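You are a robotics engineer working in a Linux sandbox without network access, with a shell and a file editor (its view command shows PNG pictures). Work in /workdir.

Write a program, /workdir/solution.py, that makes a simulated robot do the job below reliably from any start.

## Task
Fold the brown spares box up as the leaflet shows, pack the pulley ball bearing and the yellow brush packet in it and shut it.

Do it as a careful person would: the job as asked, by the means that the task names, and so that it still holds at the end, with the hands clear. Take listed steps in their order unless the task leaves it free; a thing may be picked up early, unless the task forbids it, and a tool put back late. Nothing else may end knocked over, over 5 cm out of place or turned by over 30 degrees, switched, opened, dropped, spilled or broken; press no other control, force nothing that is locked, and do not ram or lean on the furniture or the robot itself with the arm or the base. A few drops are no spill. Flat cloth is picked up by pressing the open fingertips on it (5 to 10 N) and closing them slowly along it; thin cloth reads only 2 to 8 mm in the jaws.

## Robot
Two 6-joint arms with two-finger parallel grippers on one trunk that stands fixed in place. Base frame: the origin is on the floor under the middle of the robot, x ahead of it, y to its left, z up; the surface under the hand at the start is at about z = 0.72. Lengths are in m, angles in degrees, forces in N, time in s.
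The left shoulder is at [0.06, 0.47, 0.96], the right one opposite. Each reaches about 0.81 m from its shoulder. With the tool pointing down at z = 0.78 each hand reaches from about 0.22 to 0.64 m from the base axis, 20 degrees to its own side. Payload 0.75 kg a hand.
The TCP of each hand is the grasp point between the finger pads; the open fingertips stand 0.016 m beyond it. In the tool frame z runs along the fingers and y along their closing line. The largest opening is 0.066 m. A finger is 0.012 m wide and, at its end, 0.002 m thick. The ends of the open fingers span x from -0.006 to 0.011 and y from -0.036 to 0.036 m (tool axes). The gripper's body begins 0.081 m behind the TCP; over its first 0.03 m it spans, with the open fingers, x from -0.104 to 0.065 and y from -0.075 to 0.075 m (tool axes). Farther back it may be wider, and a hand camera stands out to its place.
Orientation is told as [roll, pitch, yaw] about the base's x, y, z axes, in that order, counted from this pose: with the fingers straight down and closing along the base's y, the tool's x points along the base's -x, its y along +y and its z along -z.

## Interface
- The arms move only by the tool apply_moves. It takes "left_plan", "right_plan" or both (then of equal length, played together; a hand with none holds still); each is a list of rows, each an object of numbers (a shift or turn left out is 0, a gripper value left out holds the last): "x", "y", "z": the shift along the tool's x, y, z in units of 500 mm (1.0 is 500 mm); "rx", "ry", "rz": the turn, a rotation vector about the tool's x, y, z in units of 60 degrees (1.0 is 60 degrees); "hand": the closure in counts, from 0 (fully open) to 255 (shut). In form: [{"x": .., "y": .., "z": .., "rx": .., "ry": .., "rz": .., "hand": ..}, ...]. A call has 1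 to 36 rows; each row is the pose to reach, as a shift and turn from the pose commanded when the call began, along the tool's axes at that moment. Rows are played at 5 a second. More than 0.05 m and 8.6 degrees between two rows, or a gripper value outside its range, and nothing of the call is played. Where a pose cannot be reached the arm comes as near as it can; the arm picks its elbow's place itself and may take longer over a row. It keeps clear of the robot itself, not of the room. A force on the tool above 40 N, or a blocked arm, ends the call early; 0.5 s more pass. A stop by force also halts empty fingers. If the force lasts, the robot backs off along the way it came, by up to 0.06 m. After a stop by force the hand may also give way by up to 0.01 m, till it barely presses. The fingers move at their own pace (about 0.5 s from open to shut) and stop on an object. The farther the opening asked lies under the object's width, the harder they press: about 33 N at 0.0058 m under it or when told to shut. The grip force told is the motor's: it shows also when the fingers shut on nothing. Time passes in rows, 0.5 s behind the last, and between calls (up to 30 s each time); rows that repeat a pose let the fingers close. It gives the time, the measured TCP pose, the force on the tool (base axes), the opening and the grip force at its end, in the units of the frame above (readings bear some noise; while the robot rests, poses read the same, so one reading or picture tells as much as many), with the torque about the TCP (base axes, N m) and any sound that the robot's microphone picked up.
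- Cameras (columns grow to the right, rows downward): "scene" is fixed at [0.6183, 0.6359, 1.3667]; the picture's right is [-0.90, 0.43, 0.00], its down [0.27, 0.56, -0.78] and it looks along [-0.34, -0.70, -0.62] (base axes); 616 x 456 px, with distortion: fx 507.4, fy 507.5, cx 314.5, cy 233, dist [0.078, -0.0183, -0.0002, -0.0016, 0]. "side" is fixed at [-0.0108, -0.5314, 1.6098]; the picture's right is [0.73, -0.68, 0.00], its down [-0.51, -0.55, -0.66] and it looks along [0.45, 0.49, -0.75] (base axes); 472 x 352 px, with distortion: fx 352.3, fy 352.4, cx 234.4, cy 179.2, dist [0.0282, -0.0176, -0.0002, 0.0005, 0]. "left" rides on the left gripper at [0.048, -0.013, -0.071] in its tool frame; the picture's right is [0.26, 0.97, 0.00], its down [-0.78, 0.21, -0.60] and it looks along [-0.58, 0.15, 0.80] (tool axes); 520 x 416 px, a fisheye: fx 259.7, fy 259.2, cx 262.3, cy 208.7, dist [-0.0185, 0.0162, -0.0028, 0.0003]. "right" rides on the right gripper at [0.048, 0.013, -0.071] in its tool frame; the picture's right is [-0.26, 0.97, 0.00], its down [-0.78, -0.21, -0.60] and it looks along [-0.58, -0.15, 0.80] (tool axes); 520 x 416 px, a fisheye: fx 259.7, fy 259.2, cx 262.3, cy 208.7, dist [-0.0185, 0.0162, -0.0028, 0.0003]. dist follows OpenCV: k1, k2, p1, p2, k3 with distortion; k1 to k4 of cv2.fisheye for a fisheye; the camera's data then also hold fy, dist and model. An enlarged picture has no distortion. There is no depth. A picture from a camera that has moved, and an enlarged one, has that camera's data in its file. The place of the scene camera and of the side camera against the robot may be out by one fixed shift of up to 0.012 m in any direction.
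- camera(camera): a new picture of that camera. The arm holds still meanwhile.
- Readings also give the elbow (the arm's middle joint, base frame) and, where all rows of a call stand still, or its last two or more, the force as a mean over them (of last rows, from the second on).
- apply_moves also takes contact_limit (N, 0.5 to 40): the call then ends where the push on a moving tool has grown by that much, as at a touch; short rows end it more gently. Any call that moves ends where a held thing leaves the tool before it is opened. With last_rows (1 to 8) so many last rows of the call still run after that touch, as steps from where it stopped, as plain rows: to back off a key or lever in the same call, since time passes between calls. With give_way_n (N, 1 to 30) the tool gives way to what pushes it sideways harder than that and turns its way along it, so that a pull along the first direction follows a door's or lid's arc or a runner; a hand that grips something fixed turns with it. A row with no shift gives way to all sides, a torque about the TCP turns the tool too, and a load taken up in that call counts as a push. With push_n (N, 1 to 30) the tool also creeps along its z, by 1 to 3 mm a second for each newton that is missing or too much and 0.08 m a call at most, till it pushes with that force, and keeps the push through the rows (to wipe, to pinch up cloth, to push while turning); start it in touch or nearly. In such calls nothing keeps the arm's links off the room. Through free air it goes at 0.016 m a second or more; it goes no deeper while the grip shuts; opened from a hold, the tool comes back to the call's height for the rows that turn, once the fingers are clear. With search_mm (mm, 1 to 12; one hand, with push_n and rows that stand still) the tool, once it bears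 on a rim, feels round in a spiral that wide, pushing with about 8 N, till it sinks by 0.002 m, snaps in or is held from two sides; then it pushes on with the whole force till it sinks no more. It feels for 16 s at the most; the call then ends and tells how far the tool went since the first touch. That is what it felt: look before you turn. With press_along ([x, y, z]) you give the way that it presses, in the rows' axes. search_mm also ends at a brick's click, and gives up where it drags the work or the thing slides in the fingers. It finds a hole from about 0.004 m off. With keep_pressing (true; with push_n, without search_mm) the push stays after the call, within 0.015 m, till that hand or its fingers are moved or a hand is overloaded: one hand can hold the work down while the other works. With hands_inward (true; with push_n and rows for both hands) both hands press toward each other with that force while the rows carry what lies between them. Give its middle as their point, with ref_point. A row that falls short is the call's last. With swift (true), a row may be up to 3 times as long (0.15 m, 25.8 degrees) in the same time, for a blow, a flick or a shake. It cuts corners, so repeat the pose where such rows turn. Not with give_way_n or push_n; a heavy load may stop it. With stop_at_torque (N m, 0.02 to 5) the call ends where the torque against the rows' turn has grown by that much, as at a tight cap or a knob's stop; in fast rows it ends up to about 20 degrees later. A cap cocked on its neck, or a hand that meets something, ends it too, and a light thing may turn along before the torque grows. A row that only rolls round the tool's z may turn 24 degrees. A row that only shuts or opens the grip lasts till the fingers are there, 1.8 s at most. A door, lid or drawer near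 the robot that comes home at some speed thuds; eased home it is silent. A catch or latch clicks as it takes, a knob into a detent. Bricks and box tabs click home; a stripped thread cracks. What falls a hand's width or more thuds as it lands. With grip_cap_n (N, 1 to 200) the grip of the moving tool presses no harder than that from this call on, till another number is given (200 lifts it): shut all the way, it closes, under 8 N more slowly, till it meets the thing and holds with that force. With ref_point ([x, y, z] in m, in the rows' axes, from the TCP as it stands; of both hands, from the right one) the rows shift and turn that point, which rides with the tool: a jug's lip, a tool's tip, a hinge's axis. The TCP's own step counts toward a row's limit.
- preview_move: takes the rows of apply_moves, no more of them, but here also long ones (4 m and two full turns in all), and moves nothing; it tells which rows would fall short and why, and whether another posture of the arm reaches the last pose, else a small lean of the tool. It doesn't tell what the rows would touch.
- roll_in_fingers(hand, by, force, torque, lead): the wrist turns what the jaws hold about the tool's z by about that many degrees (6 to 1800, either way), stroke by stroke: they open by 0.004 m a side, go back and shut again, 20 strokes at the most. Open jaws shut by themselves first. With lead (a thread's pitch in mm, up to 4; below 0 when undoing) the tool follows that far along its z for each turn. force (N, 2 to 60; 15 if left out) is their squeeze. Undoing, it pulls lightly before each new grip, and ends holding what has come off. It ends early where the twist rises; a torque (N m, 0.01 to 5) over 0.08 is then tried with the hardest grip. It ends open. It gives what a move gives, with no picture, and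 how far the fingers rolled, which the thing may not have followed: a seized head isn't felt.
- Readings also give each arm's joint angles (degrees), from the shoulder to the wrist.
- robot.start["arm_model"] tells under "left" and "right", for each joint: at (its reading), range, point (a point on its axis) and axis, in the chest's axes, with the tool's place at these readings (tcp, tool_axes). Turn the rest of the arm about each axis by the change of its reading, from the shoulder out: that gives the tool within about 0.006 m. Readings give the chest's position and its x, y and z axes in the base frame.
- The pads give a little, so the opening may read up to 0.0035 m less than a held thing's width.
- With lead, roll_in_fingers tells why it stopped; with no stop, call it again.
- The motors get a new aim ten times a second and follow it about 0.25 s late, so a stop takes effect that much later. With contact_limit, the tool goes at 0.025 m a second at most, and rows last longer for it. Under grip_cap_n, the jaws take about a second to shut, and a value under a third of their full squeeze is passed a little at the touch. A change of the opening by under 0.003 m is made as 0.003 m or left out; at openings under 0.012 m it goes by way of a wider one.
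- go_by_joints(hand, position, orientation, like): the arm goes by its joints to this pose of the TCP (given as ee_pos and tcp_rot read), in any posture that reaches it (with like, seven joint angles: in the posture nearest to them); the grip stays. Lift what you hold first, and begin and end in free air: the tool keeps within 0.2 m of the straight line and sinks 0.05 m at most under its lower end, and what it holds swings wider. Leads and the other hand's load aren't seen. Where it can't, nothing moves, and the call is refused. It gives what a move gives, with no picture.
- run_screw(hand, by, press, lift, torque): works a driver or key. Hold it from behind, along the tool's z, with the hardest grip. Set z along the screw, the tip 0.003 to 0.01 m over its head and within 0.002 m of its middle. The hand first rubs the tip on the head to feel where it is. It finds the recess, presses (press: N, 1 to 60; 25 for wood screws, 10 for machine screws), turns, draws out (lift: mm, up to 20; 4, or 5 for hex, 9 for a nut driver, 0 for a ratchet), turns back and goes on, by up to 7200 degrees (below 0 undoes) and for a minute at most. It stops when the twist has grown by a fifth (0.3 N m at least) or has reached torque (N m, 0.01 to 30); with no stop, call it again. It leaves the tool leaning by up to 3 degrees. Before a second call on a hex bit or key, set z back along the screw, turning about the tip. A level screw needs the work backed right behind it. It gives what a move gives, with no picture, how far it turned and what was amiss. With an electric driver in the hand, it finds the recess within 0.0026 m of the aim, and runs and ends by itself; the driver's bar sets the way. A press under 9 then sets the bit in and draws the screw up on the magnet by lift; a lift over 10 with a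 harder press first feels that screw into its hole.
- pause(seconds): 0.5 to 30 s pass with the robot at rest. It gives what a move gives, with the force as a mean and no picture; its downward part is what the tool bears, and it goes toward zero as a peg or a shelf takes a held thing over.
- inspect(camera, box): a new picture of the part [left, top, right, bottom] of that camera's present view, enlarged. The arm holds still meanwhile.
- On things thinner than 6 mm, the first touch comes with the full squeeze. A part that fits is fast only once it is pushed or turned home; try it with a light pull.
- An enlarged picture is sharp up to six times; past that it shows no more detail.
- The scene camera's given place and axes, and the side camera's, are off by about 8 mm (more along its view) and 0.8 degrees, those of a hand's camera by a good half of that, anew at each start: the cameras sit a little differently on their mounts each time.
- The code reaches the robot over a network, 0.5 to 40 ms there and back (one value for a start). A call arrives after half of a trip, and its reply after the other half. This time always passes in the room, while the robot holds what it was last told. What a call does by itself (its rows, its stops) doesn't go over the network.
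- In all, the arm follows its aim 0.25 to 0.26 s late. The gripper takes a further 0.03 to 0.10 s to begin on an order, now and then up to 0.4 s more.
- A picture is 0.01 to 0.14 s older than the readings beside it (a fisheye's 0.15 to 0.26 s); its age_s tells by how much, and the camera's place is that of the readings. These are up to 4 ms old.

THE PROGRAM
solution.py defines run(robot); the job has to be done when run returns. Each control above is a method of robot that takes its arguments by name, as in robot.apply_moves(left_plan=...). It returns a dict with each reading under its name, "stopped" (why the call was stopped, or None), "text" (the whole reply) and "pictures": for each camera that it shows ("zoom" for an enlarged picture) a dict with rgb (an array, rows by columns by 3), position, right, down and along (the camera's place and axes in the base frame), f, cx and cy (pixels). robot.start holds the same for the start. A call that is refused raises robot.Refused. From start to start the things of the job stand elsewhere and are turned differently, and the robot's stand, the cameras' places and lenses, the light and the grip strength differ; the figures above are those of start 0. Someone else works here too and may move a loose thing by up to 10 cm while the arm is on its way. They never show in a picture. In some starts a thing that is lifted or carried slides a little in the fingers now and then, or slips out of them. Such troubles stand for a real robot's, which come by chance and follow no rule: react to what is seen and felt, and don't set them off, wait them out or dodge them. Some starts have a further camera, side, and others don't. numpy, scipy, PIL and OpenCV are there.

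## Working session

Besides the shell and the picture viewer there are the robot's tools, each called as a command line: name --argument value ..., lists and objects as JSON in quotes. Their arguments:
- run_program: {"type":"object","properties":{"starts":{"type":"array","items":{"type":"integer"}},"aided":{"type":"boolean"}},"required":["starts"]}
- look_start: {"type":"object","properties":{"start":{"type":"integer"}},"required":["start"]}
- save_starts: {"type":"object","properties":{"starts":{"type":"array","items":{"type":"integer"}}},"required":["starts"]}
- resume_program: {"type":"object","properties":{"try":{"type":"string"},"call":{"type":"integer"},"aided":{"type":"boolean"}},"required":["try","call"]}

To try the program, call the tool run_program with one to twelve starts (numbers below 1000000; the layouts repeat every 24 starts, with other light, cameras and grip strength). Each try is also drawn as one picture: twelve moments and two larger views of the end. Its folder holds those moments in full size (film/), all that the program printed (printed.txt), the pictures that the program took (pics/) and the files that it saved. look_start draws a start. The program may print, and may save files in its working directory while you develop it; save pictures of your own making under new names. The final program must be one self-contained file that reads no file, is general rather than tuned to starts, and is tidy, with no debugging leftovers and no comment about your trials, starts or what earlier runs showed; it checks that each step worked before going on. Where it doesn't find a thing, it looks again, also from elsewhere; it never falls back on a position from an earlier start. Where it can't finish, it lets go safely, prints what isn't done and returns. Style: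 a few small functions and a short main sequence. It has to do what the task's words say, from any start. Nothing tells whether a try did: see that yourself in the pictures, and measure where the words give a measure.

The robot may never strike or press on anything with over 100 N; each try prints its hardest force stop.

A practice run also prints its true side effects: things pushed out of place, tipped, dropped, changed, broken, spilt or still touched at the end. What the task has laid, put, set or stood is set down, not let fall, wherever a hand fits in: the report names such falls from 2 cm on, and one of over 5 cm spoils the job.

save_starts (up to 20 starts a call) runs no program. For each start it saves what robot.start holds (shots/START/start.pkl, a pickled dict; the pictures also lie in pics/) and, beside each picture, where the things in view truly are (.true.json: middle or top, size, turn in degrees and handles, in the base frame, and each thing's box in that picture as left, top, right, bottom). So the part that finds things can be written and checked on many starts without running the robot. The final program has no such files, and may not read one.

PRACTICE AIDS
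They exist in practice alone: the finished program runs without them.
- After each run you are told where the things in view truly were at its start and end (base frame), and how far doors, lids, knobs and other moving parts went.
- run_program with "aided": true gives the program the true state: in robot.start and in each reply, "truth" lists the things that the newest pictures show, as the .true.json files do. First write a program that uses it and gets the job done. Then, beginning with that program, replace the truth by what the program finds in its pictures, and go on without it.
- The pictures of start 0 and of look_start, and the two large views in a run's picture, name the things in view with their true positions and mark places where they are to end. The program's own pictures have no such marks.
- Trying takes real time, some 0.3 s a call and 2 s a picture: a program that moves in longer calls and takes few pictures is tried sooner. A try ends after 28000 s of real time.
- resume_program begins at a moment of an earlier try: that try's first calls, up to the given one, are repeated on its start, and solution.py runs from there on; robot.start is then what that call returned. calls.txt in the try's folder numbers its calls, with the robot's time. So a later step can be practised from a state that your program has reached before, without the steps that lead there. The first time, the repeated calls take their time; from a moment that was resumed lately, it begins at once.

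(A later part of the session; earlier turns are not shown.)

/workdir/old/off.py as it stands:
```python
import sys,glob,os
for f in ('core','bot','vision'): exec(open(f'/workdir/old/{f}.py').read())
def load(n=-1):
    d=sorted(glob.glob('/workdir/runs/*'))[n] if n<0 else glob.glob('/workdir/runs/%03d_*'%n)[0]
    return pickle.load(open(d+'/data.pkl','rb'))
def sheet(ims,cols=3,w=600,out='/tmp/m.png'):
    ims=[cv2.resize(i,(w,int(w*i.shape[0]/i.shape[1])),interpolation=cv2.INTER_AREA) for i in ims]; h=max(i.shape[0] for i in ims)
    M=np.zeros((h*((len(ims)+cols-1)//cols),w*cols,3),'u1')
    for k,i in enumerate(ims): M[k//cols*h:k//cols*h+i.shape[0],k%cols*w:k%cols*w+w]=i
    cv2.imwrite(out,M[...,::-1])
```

```bash
cd /workdir && cat src/e_job.py src/g_lid.py src/h_things.py src/i_main.py
```

```text
# ---------------------------------------------------------------- what is known of the job

Thing = namedtuple("Thing", "name sight width grips slot")     # grips: turns of the hand that can hold it
BEARING = Thing("bearing", sight_bearing, 52, range(0, 360, 45), (8, 32))
PACKET = Thing("packet", sight_packet, 38, (0, 180), (8, -32))
CLEARLY = 0.55
CALIBRATION_VIEWS = np.array([[47, 23, 111, 59, 20, -99], [58, 57, 45, -28, 64, -103], [44, 54, 49, 49, 87, 9],
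                              [40, 20, 106, 22, 76, 30], [43, 23, 114, 69, 32, 91], [62, 55, 45, -26, 78, 124],
                              [67, 31, 97, -67, 45, 16]], float)
LOOKOUTS = [(300, 260), (300, -260), (430, 300), (430, -300), (320, 60), (320, -60)]


class Job:
    """The hands, the table, and what was last seen of the box and of the things to pack."""

    def __init__(self, robot):
        self.hands = Hands(robot)
        self.top = self.room = self.box = None
        self.angles, self.bends, self.things, self.locked = {}, {}, {}, False

    def arrive(self, goals, jaws=()):
        """Swing the hands over the box and down to their goals; a hand with no goal goes to rest."""
        hands, height = self.hands, max(135, self.height() + 55)
        ends = {arm: arm.posture(goals[arm]) if arm in goals else PARK for arm in hands.arms}
        if any(q is None for q in ends.values()):
            raise Trouble("a hand cannot reach its place")
        for arm in hands.arms:
            if arm.unsure:
                hands.jump(arm, arm.raised(arm.goal_q, height))
        hands.play({arm: arm.swing(arm.raised(arm.goal_q, height)) for arm in hands.arms})
        for arm, opening in zip(goals, jaws):
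            arm.jaws = opening
        inward = {arm: arm.side * (arm.goal - arm.forward(q))[1, 3] for arm, q in ends.items()}
        waits = {arm: 6 * [arm.sent] * bool(inward[hands.other(arm)] < min(inward[arm], -30)) for arm in ends}
        hands.play({arm: waits[arm] + arm.swing(arm.raised(q, height)) + arm.swing(q) for arm, q in ends.items()})

    def height(self):
        return blank_shape(np.eye(4), self.angles)[..., 2].max()

    def easiest(self, options):
        """Of options (arm, poses, ...), the one that its arm runs through with most to spare."""
        margins = [arm.ease(poses, self.room) for arm, poses, *_ in options]
        if max(margins) < 0:
            raise Trouble("no hand can get there")
        return options[int(np.argmax(margins))]

    def view(self, spots, height=190):
        """Pictures from above spots of the table, given per arm."""
        height = max(height, self.height() + 60)
        self.arrive({arm: pose([x, y, TABLE + height], DOWN) for arm, (x, y) in spots.items()}, (WIDE, WIDE))
        return [sorted_out(self.hands.picture(arm)) for arm in spots]

    def survey(self):
        """Look at the flat blank from many sides: this calibrates the arms and maps the table."""
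        hands, raw = self.hands, []
        for arm in hands.arms:
            hands.jump(arm, PARK)
            arm.jaws = WIDE
        for arm in hands.arms:
            for q in CALIBRATION_VIEWS:
                hands.play({arm: arm.swing(q)})
                raw.append(hands.picture(arm))
            hands.play({arm: arm.swing(PARK)})
        box = calibrate_on_blank(hands.arms, raw)
        for arm in hands.arms:
            arm.reset(arm.sent)
        pictures = [sorted_out(p) for p in raw]
        self.box, self.top = box, table_top(pictures)
        standing = sum(1 * p["white"] - p["table"] for p in pictures) > 0
        self.room = distance_to(binary_opening(standing & self.top, iterations=6))
        for thing in (BEARING, PACKET):
            self.spot(thing, pictures) or self.find(thing)

    def look(self, changed=()):
        """See where the box is and how its creases stand; the changed ones may have any angle."""
        angles = {**dict.fromkeys(changed, 0), **self.angles}
        x, y = np.clip(blank_shape(self.box, angles).mean((0, 1))[:2], (300, -60), (385, 75))
        for back, spread, height in ((10, 115, 190), (40, 170, 250)):
            pictures = self.view({arm: (x - back, y + arm.side * spread) for arm in self.hands.arms}, height)
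            if seen := see_box(pictures, self.top, self.box, angles, changed):
                self.box, self.angles = seen
                return
        raise Trouble("the box is not to be seen")

    def spot(self, thing, pictures):
        """Note where a thing lies, if one of the pictures shows it clearly."""
        clarity, T = max((thing.sight(p, self.top & seen_steeply(p)) for p in pictures), key=lambda sight: sight[0])
        if clarity > CLEARLY:
            before = heading(self.things.get(thing, T))
            self.things[thing] = on_table(*T[:2, 3], before + (heading(T) - before + 90) % 180 - 90)
        return clarity > CLEARLY

    def find(self, thing):
        """Look for a thing where it should be, then all over the table."""
        expected = [self.things[thing][:2, 3] - (15, 0)] if thing in self.things else []
        for x, y in expected + LOOKOUTS:
            arm = self.hands.left if y > 0 else self.hands.right
            if self.spot(thing, self.view({arm: (np.clip(x, 270, 430), y)})):
                return
        raise Trouble(f"the {thing.name} is not to be seen")


def calibrate_on_blank(arms, raw):
    """Calibrate the arms from pictures of the flat blank, and give its pose; each round brings in more pictures."""
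    for _ in range(3):
        pictures = [sorted_out(p) for p in raw]
        views, shots = views_of("card", pictures, table_top(pictures)), []
        box = search(lambda T: blank_shape(T, {}), views, 300, range(0, 360, 30))
        for picture, view in zip(pictures, views):
            seeming = match_box([view], box, {})[0]
            [edges] = fit_edges([picture], seeming, {}, camera_doubt=(12, 4), reaches=(16, 10, 6, 3))[2]
            if len(edges[0]) > 40 and purity(blank_shape(seeming, {}), [view]) > 0.85:
                shots.append((picture, edges))
        while shots:
            box, misfits = calibrate(arms, shots, box)
            if max(misfits) < 1.5:
                break
            del shots[np.argmax(misfits)]
    if any(sum(p["arm"] is arm for p, _ in shots) < 4 for arm in arms):
        raise Trouble("the flat blank is not to be seen")
    return box


# ---------------------------------------------------------------- the lid
# Points are (outwards, up) from the crease between floor and back wall.

BACKING = 3, 27      # where a finger backs the upright back wall


def on_lid(back, lid, along, out):
    return np.add(arc(WALL, back), arc(along, back + lid)) + arc(out, back + lid - 90) + (0, HALF)


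def on_flap(lid, flap, along, out):
    return on_lid(90, lid, LID, 0) + arc(along, 90 + lid + flap) + arc(out, lid + flap)


def hold_tray(job, left_goal, opening):
    """Bring the left hand to a pose, and hold the tray down by its right side with the other."""
    hands = job.hands
    grasp = job.box @ fingertip_at(np.array([-30, -82, 27]), leaning(180, 40, 90))
    job.arrive({hands.right: up(grasp, 50), hands.left: left_goal}, (30, opening))
    pinch(hands, hands.right, grasp)
    hands.move(hands.right, grasp, -12 * Z, least=3)


def release_tray(hands):
    grasp = hands.right.goal
    hands.move(hands.right, grasp, least=2)
    hands.grip(hands.right, 24)
    hands.move(hands.right, grasp @ pose(-60 * Z), step=10)


def raise_lid(job, _):
    """Pinch the flap and lift the lid by it, pulling outwards so that it is the back wall's crease that gives."""
    hands, frame = job.hands, job.box @ pose([61.5, 0, 0])
    back, lid, flap = (job.angles.get(name, 0) for name in ("back", "lid", "flap"))

    def holding(back, lid, slope, depth=16):
        x, z = on_lid(back, lid, LID, 0) + arc(depth, slope := min(slope, 104))
        return frame @ fingertip_at(np.array([x, 0, z]), leaning(0, 90 - slope, 0))

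    slope = back + lid + max(flap, 48)
    hold_tray(job, holding(back, lid, slope, 70), 26)
    pinch(hands, hands.left, holding(back, lid, slope))
    path = [(b, max(0, b / 2 - 20), max(slope, 50 + b), np.interp(b, (40, 70), (3, 0)))
            for b in np.r_[np.arange(back + lid, 80, 8), 80, 80]] + [(60, 15, 104, 0), (42, 10, 104, 0)]
    hands.play({hands.left: [row for b, l, s, pull in path for row in hands.left.line(
        holding(b, l, s), frame[:3, :3] @ np.insert(arc(pull, b), 1, 0), step=8, least=3)]})
    check_pinch(hands.left)
    hands.grip(hands.left, 40)
    hands.move(hands.left, holding(42, 10, 104, 70), step=10)
    release_tray(hands)
    job.angles.update(back=40, lid=10)


def claw_lid(job, frame):
    """Push the lid over with the left hand's upper finger till its lower one backs the upright back wall.

    The right hand holds the tray, then stops it from sliding on. Gives the frame of the box as it was felt."""
    def clear_of_table(back, lid, out):
        along = next((s for s in range(56, 112, 4) if on_lid(back, lid, s, out)[1] > 56), 112)
        return on_lid(back, lid, along, out)

    hands, back, lid = job.hands, job.angles["back"], job.angles["lid"]
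    stroke = Stroke(hands, hands.left, frame, 0, 40, WIDE, outer=False)
    hold_tray(job, stroke.at(*on_lid(back, lid, 150, 30)), WIDE)
    stroke.go(on_lid(back, lid, 110, 30), clear_of_table(back, lid, 15), step=12)
    for back, lid in (back + 4, lid + 2), (max(66, back + 8), min(lid + 6, 42)), (82, min(lid + 10, 42)), (90, 34):
        stroke.go((*clear_of_table(back, lid, 3.5), *arc(3, back + lid + 85)), step=6)
    stroke.go(clear_of_table(90, 38, 3.5), least=3)
    release_tray(hands)
    stop = pressing_pose(job.box, (-74, 0), heading(job.box) + 180, 40)
    hands.right.jaws = 0
    hands.move(hands.right, [up(stop, 60) @ pose(-40 * Z), stop @ pose(-30 * Z)])
    press(hands, {hands.right: stop}, 12)
    stroke.go((*on_lid(90, 50, 56, 3.5), -2, -1), step=6)
    backer = claw(hands, frame, 60)
    backer.go((*BACKING, -4, -1), (*BACKING, -8, -1), (*BACKING, -8, -1), least=4)
    frame = frame @ pose((backer.tip()[0] - BACKING[0]) * X)
    claw(hands, frame, 57).go(BACKING, least=3)
    hands.move(hands.right, [stop, stop @ pose(-60 * Z)], least=2)
    return frame


def claw(hands, frame, lid):
    """The left hand's lower finger, with the hand tilted so that the upper one keeps the lid at an angle."""
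    c, s = arc(1, lid)
    return Stroke(hands, hands.left, frame, 0, np.degrees(np.arccos((3 * c - 13.6 * s - 2.5) / WIDE)) - lid, WIDE)


def claw_height(hands):
    return apply(hands.left.pose, FINGERTIP - WIDE / 2 * Y)[2] - TABLE


def tuck_flap(job, frame):
    """Squeeze the springy flap towards the clawing left hand and lead it down behind the front wall."""
    hands, flap = job.hands, np.clip(job.angles["flap"], 40, 75)
    left, right = hands.left, hands.right
    hook, extra = Stroke(hands, right, frame, 0, -35, 0), 0
    hands.move(right, [hook.at(-185, 70), hook.at(-170, 125), hook.at(*on_flap(57, flap, 30, 25))])
    hands.play({right: hook.line(*on_flap(57, flap, 26, 4), step=6), left: claw(hands, frame, 57).line(*BACKING)})
    for lid, flap in ((57, flap + 12), (57, max(76, flap + 15)), (58, 91), (59, 104), (65, 104), (70, 104), (74.5, 104)):
        point, backer = on_flap(lid, flap, 26, 4), claw(hands, frame, lid)
        for _ in range(3):
            fx, fz = arc((flap - 30) / 12 / np.sin(np.radians(flap)) + extra, lid - 90)
            hands.play({right: hook.line(*point, fx, fz, least=4), left: backer.line(*BACKING, -fx, least=4)})
            short = point[0] - BACKING[0] - (hook.tip() - backer.tip())[0]
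            extra += np.clip(short / 4, -1.5, 1.5)
            if abs(short) < 1.5:
                break
    for lid, force in (80, 6), (82, 8), (84, 10):
        hands.play({left: claw(hands, frame, lid).line(*BACKING, -fx, -force, least=5)})
        if claw_height(hands) < 53:
            break
    else:
        raise Trouble("the flap has not gone in behind the front wall")
    hands.play({right: right.line([hook.at(*point + (-4, 2)), hook.at(*point + (-30, 30))], least=3),
                left: claw(hands, frame, 80).line(*BACKING, -1, -5, least=4)})


def shut_lid(job, _):
    """Close the lid with the left hand, tuck its flap in with the right one, and press it flush."""
    hands, frame = job.hands, job.box @ pose([61.5, 0, 0])
    frame = claw_lid(job, frame)
    tuck_flap(job, frame)
    for lid, force in ((84, 6), (87, 7), (89, 8), (91, 10), (93, 13)):
        presser = claw(hands, frame, lid)
        hands.play({hands.left: presser.line(*BACKING, -1, -force, least=4)})
        if claw_height(hands) < WALL + 5.5:
            break
    hands.wait(3)
    hands.move(hands.left, hands.left.goal, least=3)
    hands.play({hands.left: presser.line(9, 35, step=3) + presser.line(12, 90)})
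    job.angles.update(back=88, lid=92, flap=86)


# ---------------------------------------------------------------- the things to pack

GRIP_HEIGHT = 5      # of the fingertips above a held thing's foot
OVER_WALLS = 49


def carry_path(job, thing, goal):
    """Poses of a thing on its way to a goal: close above the table, and higher only where it must be."""
    tall = [apply(T, PACKET_FACES[:1]) for other, T in job.things.items() if other != thing]
    room = distance_to(sum(filled(polygons) for polygons in tall + [blank_shape(job.box, {})] * job.locked))
    begin = job.things[thing]
    path = [up(T, TABLE - T[2, 3] + (OVER_WALLS if read_map(room, T[:3, 3]) < 65 else 9))
            for T in between(begin, goal, 2 + int(apart(begin, goal) / 15))]
    return [up(begin, 5), *path, up(goal, 8)]


def carry(job, thing, goal):
    """Pick a thing up and set it down at a goal, turned whichever way suits the arm."""
    hands, seen = job.hands, job.things[thing]
    options = []
    for lean in (0, 20, -20):
        for grip in thing.grips:
            hold = fingertip_at(GRIP_HEIGHT * Z, leaning(grip, lean, 90))
            for turn in (0, 50, -50) if thing is PACKET else (0,):
                end = pose(goal, rot(Z, heading(seen) + turn))
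                poses = [T @ hold for T in (up(seen, 70), *between(seen, end, 3))]
                options += [(arm, poses, hold, end) for arm in hands.arms if arm.side * seen[1, 3] > -120]
    arm, poses, hold, end = job.easiest(options)
    job.arrive({arm: poses[0]}, [WIDE])
    if not job.spot(thing, [sorted_out(hands.picture(arm))]) or apart(seen, job.things[thing]) > 25:
        raise Trouble(f"the {thing.name} is no longer where it was")
    hands.move(arm, [up(job.things[thing], 35) @ hold, job.things[thing] @ hold], step=10)
    hands.grip(arm, 0, cap=20)
    for poses, step in ((carry_path(job, thing, end), 15), ([end], 3)):
        if abs(arm.opening - thing.width) > 6:
            raise Trouble(f"the {thing.name} is not in the hand")
        hands.move(arm, [T @ hold for T in poses], step=step, carrying=True)
    hands.grip(arm, min(WIDE, arm.opening + 12))
    let_go(hands, arm)
    job.things[thing] = end


def work_room(job):
    """A map of the distance to all the table that the blank will pass over."""
    places = [job.box] + [step.place for step in STEPS if step.place is not None]
    passed = [blank_shape(B, {}) for a, b in zip(places, places[1:]) if a is not b for B in between(a, b, 8)]
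    return distance_to(filled(np.concatenate(passed)))


def is_aside(job, thing):
    return read_map(work_room(job), job.things[thing][:3, 3]) > 90


def set_aside(job, thing):
    """Put a thing on the nearest free spot that the folding does not need."""
    free = (work_room(job) > 110) & (distance_to(job.top) < -50) & (job.room > 90) & (abs(GRID[..., 0] - 420) < 140)
    for other, T in job.things.items():
        free &= other == thing or np.linalg.norm(GRID - T[:3, 3], axis=2) > 110
    if not free.any():
        raise Trouble("there is no free spot on the table")
    carry(job, thing, GRID[free][np.linalg.norm(GRID[free] - job.things[thing][:3, 3], axis=1).argmin()])


def is_packed(job, thing):
    u, v, _ = (inv(job.box) @ job.things[thing])[:3, 3]
    return -14 < u < 34 and abs(v) < 46


def pack(job, thing):
    carry(job, thing, apply(job.box, [*thing.slot, 2]))


# ---------------------------------------------------------------- the job

def is_folded(job, name):
    return job.angles.get(name, 0) > {"flap": 39, "left wing": 89, "right wing": 89}.get(name, 76)


def is_bent(job, name):
    return job.angles.get(name, 0) > 22 and edge_height(job, name) > 45


def is_rolled(job, _):
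    return job.locked and job.angles["front"] > 78 and job.angles["rim"] + job.angles["inner"] > 140


def is_raised(job, _):
    return job.angles.get("back", 0) > 26 and job.angles["back"] + job.angles["lid"] > 38


def is_shut(job, _):
    return job.angles["back"] > 78 and job.angles["back"] + job.angles["lid"] > 171


# place: where the box stands for the step; creases: those that the step may move
Step = namedtuple("Step", "what place act done subject creases", defaults=[()])
SIDES_PLACE, EARS_PLACE, FRONT_PLACE = on_table(320, 10, 0), on_table(385, 0, 90), on_table(335, 20, 90)
FLAP_PLACE, WINGS_PLACE, LID_PLACE = on_table(335, -25, 85), on_table(275, 80, -12), on_table(305, 0, 80)
STEPS = [
    *[Step(f"set the {thing.name} aside", None, set_aside, is_aside, thing) for thing in (BEARING, PACKET)],
    *[Step(f"fold up the {s} side", SIDES_PLACE, fold_panel, is_folded, f"{s} side",
           (f"{s} side", f"{s} front ear", f"{s} back ear")) for s in ("left", "right")],
    *[Step(f"fold in the {s} {end} ear", place, fold_ear, is_folded, f"{s} {end} ear", (f"{s} {end} ear",))
      for s, place in (("left", EARS_PLACE), ("right", FRONT_PLACE)) for end in ("front", "back")],
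    Step("fold up the front wall", FRONT_PLACE, fold_panel, is_bent, "front", ("front", "rim", "inner")),
    Step("roll the inner wall in", FRONT_PLACE, roll_wall, is_rolled, "inner", ("front", "rim", "inner")),
    Step("fold up the flap", FLAP_PLACE, fold_panel, is_folded, "flap", ("flap",)),
    *[Step(f"fold up the {s} wing", WINGS_PLACE, fold_panel, is_folded, f"{s} wing", (f"{s} wing",))
      for s in ("right", "left")],
    *[Step(f"pack the {thing.name}", WINGS_PLACE, pack, is_packed, thing) for thing in (BEARING, PACKET)],
    Step("raise the lid", LID_PLACE, raise_lid, is_raised, "lid", ("back", "lid")),
    Step("shut the lid", LID_PLACE, shut_lid, is_shut, "lid", ("back", "lid", "flap"))]


def tried(job, action):
    """Whether an action ran to its end; if not, the hands have backed off."""
    try:
        action()
        return True
    except (Trouble, job.hands.robot.Refused) as trouble:
        print("Trouble:", trouble)
        job.hands.back_off()
        return False


def accomplish(job, step):
    """Do a step and look at what came of it, again if need be; tells whether it is done."""
    def act():
        if step.place is not None:
            bring_box(job, step.place)
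        step.act(job, step.subject)

    def check():
        if step.place is not None:
            job.look(step.creases)
        if isinstance(step.subject, Thing):
            job.find(step.subject)

    for _ in range(7):
        if step.done(job, step.subject):
            return True
        tried(job, act)
        if not (tried(job, check) or tried(job, check)):
            return False
    return step.done(job, step.subject)


def run(robot):
    job, todo = Job(robot), list(STEPS)
    if tried(job, job.survey) or tried(job, job.survey):
        while todo and accomplish(job, todo[0]):
            del todo[0]
    tried(job, lambda: job.arrive({}))
    print("Not done: " + ", ".join(step.what for step in todo) if todo else "The box is folded, packed and shut.")
```

```bash
cd /workdir && cat src/d_vision.py; cat dev/dbg.py dev/harness.py
```

```text
# ---------------------------------------------------------------- seeing

CELL = 2.0
GRID = np.stack(np.meshgrid(np.arange(100, 900, CELL), np.arange(-600, 600, CELL), [TABLE]), -1)[:, :, 0]
TALL = 22                    # height of the bearing and of the packet
SEAL_RADIUS = 22
PACKET_CORNERS = np.array([[(x, y, z) for x, y in ((28, 19), (-28, 19), (-28, -19), (28, -19))] for z in (0, TALL)])
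PACKET_FACES = np.array([PACKET_CORNERS[1]] + [PACKET_CORNERS[[0, 0, 1, 1], [k - 1, k, k, k - 1]] for k in range(4)])


def camera_pose(picture):
    return from_axes(picture["position"], [picture["right"], picture["down"], picture["along"]])


def project(picture, camera, points):
    """Pixels of points in a hand camera's fisheye picture."""
    p = apply(inv(camera), points)
    radius = np.hypot(p[..., 0], p[..., 1]) + 1e-9
    theta = np.minimum(np.arctan2(radius, p[..., 2]), 1.5)
    scale = theta * np.polyval([*picture["dist"][::-1], 1], theta ** 2) / radius
    return p[..., :2] * scale[..., None] * [picture["f"], picture["fy"]] + [picture["cx"], picture["cy"]]


def sample(image, pixels):
    return cv2.remap(image, pixels[..., 0].astype("f4"), pixels[..., 1].astype("f4"), cv2.INTER_LINEAR)


def cells(points):
    """Column and row of points in the maps of the table."""
    return (points[..., :2] - GRID[0, 0, :2]) / CELL


def filled(polygons):
    """A map that is 1 inside convex polygons."""
    mask = np.zeros(GRID.shape[:2], "i1")
    for corners in np.rint(16 * cells(polygons)).astype("i4"):
        cv2.fillConvexPoly(mask, corners, 1, shift=4)
    return mask


def distance_to(mask):
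    """A map of the distance to a region, below zero inside it."""
    return CELL * (distance_transform_edt(mask == 0) - distance_transform_edt(mask != 0))


def read_map(values, points):
    return map_coordinates(values, cells(np.reshape(points, (-1, 3))).T[::-1], order=0, mode="nearest")


def overhead(picture, height=0):
    """The picture's red, green and blue as maps of the level at a height above the table."""
    return sample(picture["rgb"], project(picture, picture["pose"], GRID + height * Z)).transpose(2, 0, 1)


def without_fingers(picture, arm):
    """The picture with the hand's own fingers blacked out."""
    rgb = picture["rgb"].copy()
    for side in (1, -1):
        finger = np.array([(x, side * (arm.opening / 2 + y), 18 - d) for d in range(0, 90, 8)
                           for x in (-6 - 0.32 * d, min(9 + 0.3 * d, 28)) for y in (0.08 * d - 2, 4 + 0.36 * d)])
        cv2.fillConvexPoly(rgb, cv2.convexHull(project(picture, arm.camera @ arm.mount, finger).astype("i4")), 0)
    return dict(picture, rgb=rgb)


def sorted_out(picture):
    """The picture in units of the table's colour, with maps of bare table, white paper, card and yellow."""
    picture = dict(picture, pose=picture["arm"].eye(picture["readings"]))
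    colours = overhead(picture)
    bluish = (colours[2] > 1.05 * colours[0]) & (colours[2] > 60)
    if bluish.sum() < 500:
        raise Trouble("a picture does not show the table")
    table = np.median(colours[:, bluish], 1)
    red, green, blue = colours / table[:, None, None]
    cool, warm = red < 1.17 * blue, (red > 1.68 * blue) & (red > 0.55)
    yellow = warm & (green > 1.9 * blue)
    return dict(picture, rgb=(picture["rgb"] / table).astype("f4"), table=cool & (blue > 0.48),
                white=~cool & ~warm & (blue > 0.8), card=warm & ~yellow, yellow=yellow)


def table_top(pictures):
    """A map of the table, with all that lies on it."""
    seen = binary_opening(sum(p["table"] for p in pictures) > 1, iterations=10)
    if not seen.any():
        raise Trouble("the table is not to be seen")
    return filled(cv2.convexHull(GRID[seen, :2].astype("f4")).transpose(1, 0, 2)) > 0


def seen_steeply(picture):
    """The part of the table that the camera looks down on by 30 degrees or more."""
    eye = picture["pose"][:3, 3]
    return np.linalg.norm(GRID - eye, axis=2) < 2 * (eye[2] - TABLE)


def silhouette(polygons, eye):
    """The part of the table that the polygons hide from the eye."""
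    return filled(eye + (polygons - eye) * (eye[2] - TABLE) / np.maximum(eye[2] - polygons[..., 2:], 20))


def views_of(colour, pictures, top):
    """For each picture its eye and a map of votes: 1 for the colour, -1 for bare table."""
    return [(p["pose"][:3, 3], (p[colour] & top).astype("i1") - p["table"]) for p in pictures]


def agreement(polygons, views):
    return sum(cv2.sumElems(silhouette(polygons, eye) * votes)[0] for eye, votes in views)


def purity(polygons, views):
    """1 if a shape covers only its own colour, less as bare table shows through it."""
    return agreement(polygons, views) / (50 + agreement(polygons, [(eye, np.abs(votes)) for eye, votes in views]))


def climb(score, x, steps, finest=0.1):
    """The place of the best score near x, found by ever smaller steps along the rows of steps."""
    best, scale = score(x), 1.0
    while scale > finest:
        before = best
        for step in np.r_[steps, -steps] * scale:
            while (value := score(x + step)) > best:
                best, x = value, x + step
        scale /= 1 if best > before else 2
    return x


def search(shape, views, size, turns):
    """The pose of a shape, looked for all over the table; shape gives polygons for a pose."""
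    def score(x):
        return agreement(shape(on_table(*x)), views)

    heat = cv2.GaussianBlur(sum((votes > 0).astype("f4") for _, votes in views), (0, 0), size / 4 / CELL)
    middle = GRID.reshape(-1, 3)[heat.argmax()]
    starts = [np.r_[(middle - shape(on_table(0, 0, turn)).mean((0, 1)))[:2], turn] for turn in turns]
    steps = np.diag([size / 12, size / 12, 8])
    rough = max((climb(score, x, steps, 0.4) for x in starts), key=score)
    return on_table(*climb(score, rough, steps / 4))


def sight_packet(picture, top):
    """How clearly the picture shows the packet (about 1 is clear), and its pose."""
    [(eye, _)] = views = views_of("yellow", [picture], top)
    T = search(lambda T: apply(T, PACKET_FACES), views, 56, (0, 60, 120))
    return agreement(apply(T, PACKET_FACES), views) / (1 + silhouette(apply(T, PACKET_FACES), eye).sum()) / 0.8, T


def sight_bearing(picture, top):
    """How clearly the picture shows the bearing's red seal (about 1 is clear), and its pose."""
    red, green, blue = overhead(picture, TALL)
    redness = np.minimum(red - green, red - 2 * green + blue) / (red + green + blue + 0.3)
    off_ring = CELL * np.hypot(*np.mgrid[-18:19, -18:19]) - SEAL_RADIUS
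    narrow, wide = (np.exp(-(off_ring / width) ** 2) for width in (2.5, 9))
    response = cv2.filter2D(redness, -1, narrow / narrow.sum() - wide / wide.sum()) * top
    return response.max() / 0.04, on_table(*GRID[response >= 0.8 * response.max()].mean(0)[:2], 0)


def find_edges(picture, camera, angles, reach):
    """Match outline points to edges in the picture: their panels, places, pixel normals and pixels."""
    all_frames = panel_frames(angles)
    frames, eye, spots = all_frames[OWNER], camera[:3, 3], SPOTS.copy()
    view = eye - placed(frames, spots)
    distance = np.linalg.norm(view, axis=1)
    facing = (view * frames[:, :3, 2]).sum(1) / distance
    spots[:, 2] += np.sign(facing) * HALF
    points = placed(frames, spots)
    pixels = project(picture, camera, points)
    tangent = project(picture, camera, placed(frames, spots + 0.1 * ALONG)) - pixels
    normal = np.c_[-tangent[:, 1], tangent[:, 0]] / (np.linalg.norm(tangent, axis=1)[:, None] + 1e-9)
    per_mm = ((project(picture, camera, placed(frames, spots + OUTWARD)) - pixels) * normal).sum(1)
    normal *= np.sign(per_mm)[:, None]
    ok = (np.abs(facing) > 0.15) & (pixels > 6).all(1) & (pixels < np.array(picture["rgb"].shape[1::-1]) - 6).all(1)
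    ok &= first_hit(all_frames, eye, points, 1) > 1 - 4 / distance
    for px in (1.5, 5):
        beyond = spots + OUTWARD * np.minimum(px / (np.abs(per_mm) + 1e-6), 15)[:, None]
        ok &= np.isinf(first_hit(all_frames, eye, placed(frames, beyond)))
    owner, spots, pixels, normal = OWNER[ok], spots[ok], pixels[ok], normal[ok]
    if not ok.any():
        return owner, spots, normal, pixels
    s = np.arange(-reach - 8, reach + 8.1, 0.5)
    lines = pixels[:, None] + normal[:, None] * s[:, None]
    red, _, blue = sample(picture["rgb"], lines).transpose(2, 0, 1)
    card, table = red - blue, (red < 1.17 * blue) & (blue > 0.35)
    slope = -gaussian_filter1d(card, 1.6, axis=1, order=1)
    inside, outside = np.roll(card, 5, 1), np.roll(card, -5, 1)
    good = (inside > 0.15) & (outside < 0.4 * inside) & np.roll(maximum_filter1d(table, 9, axis=1), -9, 1)
    good &= (np.abs(s) <= reach) & (slope == maximum_filter1d(slope, 3, axis=1)) & (slope > 0.05 * inside)
    score = np.where(good, slope / np.maximum(inside, 0.15) / (1 + np.abs(s) / reach), 0)
    rows, best = np.arange(len(score)), np.clip(score.argmax(1), 1, len(s) - 2)
    a, b, c = (slope[rows, best + k] for k in (-1, 0, 1))
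    shift = s[best] + 0.25 * (a - c) / np.minimum(a - 2 * b + c, -1e-6)
    ok = score[rows, best] > 0
    return owner[ok], spots[ok], normal[ok], (pixels + normal * shift[:, None])[ok]


def edge_misses(picture, camera, frames, edges):
    owner, spots, normal, pixels = edges
    return ((project(picture, camera, placed(frames[owner], spots)) - pixels) * normal).sum(1)


def fit_edges(pictures, box, angles, camera_doubt=(0.6, 0.2), reaches=(8, 5, 3)):
    """Refine the box's pose and the bent creases' angles; also gives the edges that fit, per picture."""
    doubt = np.r_[4, 4, 2, np.tile(np.repeat(camera_doubt, 3), len(pictures)), np.full(len(angles), 5)]

    def state(x):
        move, nudges, turns = np.split(x * doubt, [3, 3 + 6 * len(pictures)])
        moved = nudged(box, np.r_[move[:2], 0, 0, 0, move[2]])
        cameras = [inv(moved) @ nudged(p["pose"], d) for p, d in zip(pictures, nudges.reshape(-1, 6))]
        return moved, {name: angles[name] + turn for name, turn in zip(angles, turns)}, cameras

    def misses(x):
        _, now, cameras = state(x)
        frames = panel_frames(now)
        return [edge_misses(p, camera, frames, e) for p, camera, e in zip(pictures, cameras, edges)]

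    x = np.zeros(len(doubt))
    for reach in reaches:
        _, now, cameras = state(x)
        edges = [find_edges(p, camera, now, reach) for p, camera in zip(pictures, cameras)]
        for scale in reach / np.array([3, 4.5, 6]):
            miss = np.concatenate(misses(x))
            J = np.array([(np.concatenate(misses(x + 1e-3 * e)) - miss) / 1e-3 for e in np.eye(len(x))])
            weight = 1 / (1 + (miss / scale) ** 2) ** 2 / (4 * scale ** 2 + 1)
            x = x - np.linalg.solve((J * weight) @ J.T + np.eye(len(x)), J @ (weight * miss) + x)
    return *state(x)[:2], [[part[np.abs(miss) < 1] for part in e] for e, miss in zip(edges, misses(x))]


def match_box(views, box, angles, changed=()):
    """From a guess, the pose and crease angles of the box; the changed creases may have any angle."""
    def score(x):
        now = {**angles, **dict(zip(changed, x[3:]))}
        return agreement(blank_shape(on_table(*x[:3]), now), views) - 0.3 * np.abs(x - guess)[3:].sum()

    guess = np.r_[box[:2, 3], heading(box), [angles[name] for name in changed]]
    steps = np.diag(np.r_[4, 4, 2, np.full(len(changed), 8)])
    steps = np.r_[steps, np.diff(steps[3:], axis=0)]       # one crease up and the next down
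    starts = [np.r_[guess[:3], bends] for bends in product(range(0, 120, 18), repeat=len(changed))]
    x = max((climb(score, x, steps, 0.2) for x in [guess] + sorted(starts, key=score)[-2:]), key=score)
    return on_table(*x[:3]), {**angles, **dict(zip(changed, x[3:]))}


def see_box(pictures, top, box, angles, changed):
    """The box's pose and crease angles, or None if no shape fits the pictures."""
    views = views_of("card", pictures, top)
    for lost in (False, True):
        if lost:
            box = search(lambda T: blank_shape(T, angles), views, 300, heading(box) + np.arange(-60, 61, 30))
        found, now, edges = fit_edges(pictures, *match_box(views, box, angles, changed))
        if purity(blank_shape(found, now), views) > 0.95 and sum(len(e[0]) for e in edges) > 40:
            return found, now


def calibrate(arms, shots, box):
    """Set the joint offsets and camera mounts from pictures of the flat blank and their edges.

    Gives the blank's pose and each picture's misfit in pixels."""
    doubt = np.r_[np.tile([1, 1, 1, 2.5, 2.5, 2.5, 4, 4, 4, 0.6, 0.6, 0.6], 2), 30, 30, 10]
    flat = panel_frames({})

    def install(x):
        d = x * doubt
        for arm, part in zip(arms, (d[:12], d[12:24])):
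            arm.offset, arm.mount = part[:6], nudged(np.eye(4), part[6:])
        return nudged(box, np.r_[d[24:26], 0, 0, 0, d[26]])

    def misses(x):
        into_box = inv(install(x))
        return [edge_misses(p, into_box @ p["arm"].eye(p["readings"]), flat, edges) for p, edges in shots]

    x = least_squares(lambda x: np.concatenate([m * 4 / np.sqrt(len(m)) for m in misses(x)] + [x]),
                      np.zeros(len(doubt)), method="lm", xtol=1e-3, ftol=1e-3).x
    misfits = [np.sqrt(np.mean(m ** 2)) for m in misses(x)]
    return install(x), misfits


import pickle, json, time, contextlib, traceback
np.set_printoptions(suppress=True,linewidth=200)
TRUTHNAME={'front':'front wall','rim':'wall top','inner':'inner wall','back':'back wall','lid':'lid','flap':'lid flap'}
for w in('left ','right '): TRUTHNAME.update({w+'side':w+'side',w+'front ear':w+'front ear',w+'back ear':w+'back ear',w+'wing':w+'lid wing'})
THINGNAME={'bearing':'pulley ball bearing','packet':'yellow brush packet'}
def short(n): return ''.join(w[0] for w in n.split()).upper() if ' ' in n else n
def truth_box(tr):
    b=tr['brown spares box']; return on_table(b['centre'][0]*1000,b['centre'][1]*1000,b['yaw']+90),{n:tr[t]['now'] for n,t in TRUTHNAME.items() if t in tr}
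def xyh(B): return np.r_[B[:2,3],rotvec(B[:3,:3])[2]].round(1)
class Spy:
    """wraps the robot: keeps truth, pictures and a call count"""
    def __init__(s,robot):
        s.r=robot; s.start=robot.start; s.Refused=robot.Refused; s.truth={}; s.pics=[]; s.n=0; s.log=[]; s.job=None; s.marks={}; s.note(robot.start,'start',{})
    def note(s,r,name,kw):
        for t in r.get('truth',[]): s.truth[t['name'].replace('brown spares box ','')]=t
        s.last=r if 'left_ee_pos' in r else s.last
        e=dict({k:v for k,v in r.items() if k not in('pictures','truth','text','arm_model')},call=name,n=s.n)
        if s.job: e['goal']={a.name:(a.goal,np.array(a.force),a.offset) for a in s.job.hands.arms}
        if s.truth: e['truth']=(xyh(truth_box(s.truth)[0]),truth_box(s.truth)[1],s.truth['brown spares box']['tilt'])
        s.log.append(e)
        for k in('heard','stopped'):
            if r.get(k): print('  * call',s.n,k,r[k][11:75] if k=='stopped' else r[k])
        for k in r:
            if 'short' in k: print('  * call',s.n,k,r[k])
    def __getattr__(s,name):
        def call(**kw):
            r=getattr(s.r,name)(**kw); s.n+=1; s.note(r,name,kw); return r
        return call
    def mark(s,name):
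        j=s.job; st={k:v for k,v in j.__dict__.items() if k not in('hands','things','top','room')}
        s.marks[name]=pickle.dumps(dict(arms=[a.__dict__ for a in j.hands.arms],truth=s.truth,n=s.n,job=st,things={t.name:T for t,T in j.things.items()}))
def _wrap(cls,name,after):
    f=getattr(cls,name)
    def g(self,*a,**k):
        r=f(self,*a,**k); after(self,r,*a,**k); return r
    setattr(cls,name,g)
_ROBOT=None; _LAST={}
def _picture(h,p,arm): _ROBOT.pics.append(dict(p,rgb=cv2.imencode('.png',p['rgb'])[1],arm=arm.name,n=_ROBOT.n,truth=dict(_ROBOT.truth)))
def _look(j,r,changed=()):
    tr=_ROBOT.truth; ta=truth_box(tr)[1] if tr else {}
    show=[n for n in j.angles if n in changed or abs(j.angles[n]-ta.get(n,j.angles[n]))>4]
    print('  #%d look'%_ROBOT.n,xyh(j.box),('off %s'%(xyh(j.box)-xyh(truth_box(tr)[0])).round(1) if tr else ''),'pur %.2f'%_LAST['purity'],' '.join('%s=%.0f'%(short(n),j.angles[n])+('(%.0f)'%ta[n] if n in ta else '') for n in show))
def _spot(j,ok,thing,pics):
    t=_ROBOT.truth.get(THINGNAME[thing.name]); T=j.things.get(thing)
    print('  #%d spot'%_ROBOT.n,thing.name,'%.2f'%max(thing.sight(p,j.top&seen_steeply(p))[0] for p in pics),xyh(T) if ok else 'NO',('off %s %.0f'%((T[:2,3]-np.array(t['centre'][:2])*1000).round(1),(heading(T)-t['yaw']+90)%180-90 if thing is PACKET else 0) if ok and t else ''))
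def _survey(j,r):
    print('  #%d survey'%_ROBOT.n,xyh(j.box),('off %s'%(xyh(j.box)-xyh(truth_box(_ROBOT.truth)[0])).round(1) if _ROBOT.truth else ''),'misfit',np.round(_LAST['misfit'],1))
_wrap(Hands,'picture',_picture); _wrap(Job,'look',_look); _wrap(Job,'spot',_spot); _wrap(Job,'survey',_survey)
_purity,_calibrate,_accomplish,_run,_init=purity,calibrate,accomplish,run,Job.__init__
import builtins
def print(*a,**k): builtins.print(*[str(x)[:60] if a[0] in('Trouble:','While backing off:') else x for x in a],**k)
def purity(*a): _LAST['purity']=_purity(*a); return _LAST['purity']
def calibrate(*a): r=_calibrate(*a); _LAST['misfit']=r[1]; return r
def _jinit(j,robot): _init(j,robot); robot.job=j
Job.__init__=_jinit
def accomplish(job,step):
    k=[s.what for s in STEPS].index(step.what)
    if k>LAST: return False
    _ROBOT.mark(k); print('STEP',k,step.what,'call',_ROBOT.n,'t=%.0f'%_ROBOT.last['clock']); sys.stdout.flush()
    return _accomplish(job,step)
def resumed(spy,run,k):
    import glob
    d=pickle.load(open(glob.glob('/workdir/runs/%s*'%run)[0]+'/data.pkl','rb')); m=pickle.loads(d['marks'][k])
    h=Hands.__new__(Hands); h.robot=spy; h.arms=[]; h.clicks=0
    for a in m['arms']: arm=Arm.__new__(Arm); arm.__dict__.update(a); h.arms.append(arm)
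    h.left,h.right=h.arms; j=spy.job=Job.__new__(Job); j.bends={}; j.__dict__.update(m['job']); j.hands=h; j.top,j.room=d['maps']
    j.things={t:m['things'][t.name] for t in(BEARING,PACKET)}; spy.n=m['n']; spy.truth={**m['truth'],**spy.truth} if spy.truth else {}
    return j
import sys
def run(robot):
    global _ROBOT
    with open('log.txt','w') as f, contextlib.redirect_stdout(f):
        spy=_ROBOT=Spy(robot); t0=time.time()
        try:
            if RESUME:
                j=resumed(spy,*RESUME)
                if 'experiment' in globals(): experiment(j)
                else:
                    for st in STEPS[RESUME[1]:]:
                        if not accomplish(j,st): print('Not done',st.what); break
                    j.arrive({})
            else: _run(spy)
        except Exception: traceback.print_exc(file=f)
        print('calls',spy.n,'sim',round(spy.last['clock']),'real',round(time.time()-t0),'cpu',round(time.process_time()),time.strftime('%H:%M:%S'))
        if spy.truth: print('END',' '.join('%s=%.0f'%(short(n),a) for n,a in truth_box(spy.truth)[1].items()))
        if spy.job: spy.mark('end'); pickle.dump(dict(log=spy.log,pics=spy.pics,marks=spy.marks,maps=(spy.job.top,spy.job.room)),open('data.pkl','wb'))
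```

```bash
cd /workdir && ls dev runs | head -150 && cat dev/rt.py dev/off.py && cat runs/064*/log.txt | head -60
```

```text
dev:
all.pkl
cal.pkl
clear.py
dbg.py
dry.py
harness.py
kin0.pkl
layouts.py
lt.py
obs5.pkl
off.py
rt.py
summ.py
tcal.py
tlook.py

runs:
003_start1
004_start1
005_start3
006_start16
007_start10
008_start19
009_start19
010_start2
011_start19
012_start3
013_start3
014_start3
015_start3
016_start3
017_start3
018_start3
019_start3
020_start3
021_start3
022_start3
023_start3
024_start3
025_start3
026_start3
027_start3
028_start3
029_start3
030_start3
031_start3
032_start3
033_start3
034_start3
035_start3
036_start3
037_start3
038_start3
039_start3
040_start3
041_start3
042_start3
043_start3
044_start3
045_start3
046_start3
047_start3
048_start3
049_start3
050_start3
051_start3
052_start3
053_start3
054_start3
055_start3
056_start19
056_start7
057_start1
057_start14
057_start21
057_start3
058_start1
058_start14
058_start21
058_start3
058_start4
058_start7
059_start21
060_start3
061_start21
062_start24
062_start25
062_start26
062_start28
062_start29
062_start30
062_start31
062_start32
062_start38
062_start43
063_start26
064_start26
exec(open('/workdir/dev/off.py').read())
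import io,re
d=load(sys.argv[4] if len(sys.argv)>4 else -1); f=io.StringIO()
with contextlib.redirect_stdout(f): globals()[sys.argv[1]+'trace'](d,int(sys.argv[2]),int(sys.argv[3]))
print(re.sub(r' +',' ',f.getvalue()).replace('[ ','['))
import sys,glob,os,pickle,json,time
for f in sorted(glob.glob('/workdir/src/*.py'))+['/workdir/dev/dbg.py']: exec(compile(open(f).read(),f,'exec'))
def rundir(n=-1): return sorted(glob.glob('/workdir/runs/*'))[n] if isinstance(n,int) else glob.glob('/workdir/runs/%s'%n)[0]
def load(n=-1):
    """data of a run, with its arms (d['arms']) and usable pictures"""
    d=pickle.load(open(rundir(n)+'/data.pkl','rb')); d['marks']={k:pickle.loads(m) for k,m in d['marks'].items()}; d['arms']={}
    for a in d['marks']['end']['arms']: arm=d['arms'][a['name']]=Arm.__new__(Arm); arm.__dict__.update(a)
    for p in d['pics']: p['rgb']=cv2.imdecode(p['rgb'],1); p['arm']=d['arms'][p['arm']]
    return d
def start(s): return pickle.load(open(f'/workdir/shots/{s}/start.pkl','rb'))
def sheet(ims,cols=3,w=600,out='/tmp/m.png'):
    ims=[cv2.resize(i,(w,int(w*i.shape[0]/i.shape[1])),interpolation=cv2.INTER_AREA if i.shape[1]>w else cv2.INTER_CUBIC) for i in ims]; h=max(i.shape[0] for i in ims)
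    M=np.zeros((h*((len(ims)+cols-1)//cols),w*cols,3),'u1')
    for k,i in enumerate(ims): M[k//cols*h:k//cols*h+i.shape[0],k%cols*w:k%cols*w+w]=i
    cv2.imwrite(out,M[...,::-1])
def overlay(p,box,ang,k=2):
    im=cv2.resize(p['rgb'],None,fx=k,fy=k,interpolation=cv2.INTER_CUBIC); F=box@panel_frames(ang)
    for u in project(p,p['arm'].eye(p['readings']),placed(F[OWNER],SPOTS)): cv2.circle(im,tuple(((u+.5)*k).astype(int).clip(-9999,9999).tolist()),1,(255,255,255),-1)
    return im
def trace(d,first,last,names='lr',keys=()):
    """fingertip middle (actual, goal) in the true box frame per call"""
    for e in d['log']:
        if first<=e['n']<=last and 'left_opening' in e:
            B=on_table(*e['truth'][0]) if 'truth' in e else np.eye(4); out=[]
            for a in d['arms'].values():
                if a.name[0] in names: a.read(e); out+=[a.name[0],apply(inv(B)@a.pose,FINGERTIP).round().astype(int),apply(inv(B)@e['goal'][a.name][0],FINGERTIP).round().astype(int),'F',(B[:3,:3].T@e[a.name+'_force']).round().astype(int),'op%.0f'%a.opening]
            print(e['n'],*out,*([e['truth'][0].round().astype(int),'tilt',e['truth'][2],[round(e['truth'][1][k]) for k in keys]] if 'truth' in e else []))
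def rubs(d,name,first,last):
    """polar tip of the outer finger about the true crease"""
    f=FOLDS[name]; a=d['arms'][f.worker]; out=[]
    keys=[name] if name!='front' else ['front','rim','inner']
    for e in d['log']:
        if first<=e['n']<=last and 'left_opening' in e and 'truth' in e:
            a.read(e); F=on_table(*e['truth'][0])@pose([*f.crease[:2],0],rot(Z,f.crease[2]))
            t=apply(inv(F)@a.pose,FINGERTIP+(1 if f.spin==0 else -1)*a.opening/2*Y); fo=F[:3,:3].T@e[a.name+'_force']
            out.append('%d:(%.0f,%.1f)F%.0f,%.0f|%s'%(e['n'],t[0],t[2],fo[0],fo[2],'/'.join('%.0f'%e['truth'][1][k] for k in keys)))
    print(name,' '.join(out))
def lidtrace(d,first,last):
    """fingertips about the true back crease: left upper, left lower, right middle; and the flap's root and edge"""
    L,R=d['arms']['left'],d['arms']['right']
    for e in d['log']:
        if first<=e['n']<=last and 'left_opening' in e:
            L.read(e); R.read(e); F=on_table(*e['truth'][0])@pose([61.5,0,0]); a=e['truth'][1]; b,l,f=a['back'],a['lid'],a['flap']
            t=lambda T,k,o: apply(inv(F)@T,FINGERTIP+k*o/2*Y)[::2].round().astype(int)
            root=on_lid(b,l,LID,0)
            print(e['n'],'Lup',t(L.pose,-1,L.opening),'Llo',t(L.pose,1,L.opening),t(e['goal']['left'][0],1,L.opening),'F',(F[:3,:3].T@e['left_force'])[::2].round().astype(int),'R',t(R.pose,0,0),t(e['goal']['right'][0],0,0),'F',(F[:3,:3].T@e['right_force'])[::2].round().astype(int),'| %.0f %.0f %.0f'%(b,l,f),root.round().astype(int),(root+arc(31,b+l+f)).round().astype(int),e['truth'][0].round().astype(int),'t',e['truth'][2])
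def rolltrace(d,first,last):
    R=d['arms']['right']
    for e in d['log']:
        if first<=e['n']<=last and 'left_opening' in e:
            R.read(e); F=on_table(*e['truth'][0])@pose([-61.5,0,0],rot(Z,180)); a=e['truth'][1]; f,r,i=a['front'],a['rim'],a['inner']
            t=lambda T,k: apply(inv(F)@T,FINGERTIP+k*R.opening/2*Y)[::2].round().astype(int); c=np.add(arc(39.1,f),(0,1.5)); h=c+arc(6.8,f+r)
            print(e['n'],'lead',t(R.pose,1),t(e['goal']['right'][0],1),'trail',t(R.pose,-1),'F',(F[:3,:3].T@e['right_force'])[::2].round().astype(int),'op%.0f'%R.opening,'| %.0f %.0f %.0f ear %.0f'%(f,r,i,a['left front ear']),'hinge',h.round().astype(int),'edge',(h+arc(36.6,f+r+i)).round().astype(int),e['truth'][0].round().astype(int),'t',e['truth'][2],e.get('heard') or '')
STEP 9 roll the inner wall in call 264 t=570
  * call 281 stopped row 3 (right hand): the held thing left the tool; the commanded 
  * call 283 stopped row 4 (right hand): the held thing left the tool; the commanded 
  * call 286 stopped row 2 (right hand): the held thing left the tool; the commanded 
  #324 look [341.1   5.2  89.5] off [1.1 1.2 0.5] pur 0.99 front=51(52) rim=37(41) inner=85(70)
  #373 look [345.1  -2.7  89.6] off [ 1.1  1.3 -0.4] pur 0.99 front=42(43) rim=21(24) inner=82(70)
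  #385 look [335.5  18.1  89.9] off [ 1.5  2.1 -0.1] pur 0.99 inner=81(70)
  #434 look [337.4  30.   89.8] off [ 1.4  1.  -0.2] pur 0.99 front=49(52) rim=42(23) inner=51(67)
  * call 451 stopped row 8 (right hand): the held thing left the tool; the commanded 
  #486 look [336.1  31.   90.1] off [1.1 1.  0.1] pur 0.99 front=46(47) rim=20(20) inner=72(70) LBE=90(86)
  * call 497 stopped row 4 (right hand): the held thing left the tool; the commanded 
  #538 look [334.4  29.2  90.4] off [1.4 1.2 0.4] pur 0.99 front=36(47) rim=68(20) inner=23(70) LBE=90(86)
  * call 549 stopped row 4 (right hand): the held thing left the tool; the commanded 
  #590 look [334.1  17.8  91.3] off [1.1 1.8 0.3] pur 0.99 front=42(44) rim=17(19) inner=69(70) LBE=90(86)
  * call 607 stopped row 8 (right hand): the held thing left the tool; the commanded 
Trouble: the inner wall has sprung back
  #632 look [339.1  30.7  92.5] off [1.1 1.7 0.5] pur 0.99 front=53(52) rim=10(11) inner=42(46) LBE=90(86)
Not done roll the inner wall in
calls 633 sim 1226 real 663 cpu 8 22:20:46
END front=52 rim=11 inner=46 back=0 lid=0 flap=0 LS=85 LFE=89 LBE=86 LW=0 RS=86 RFE=89 RBE=86 RW=0
```

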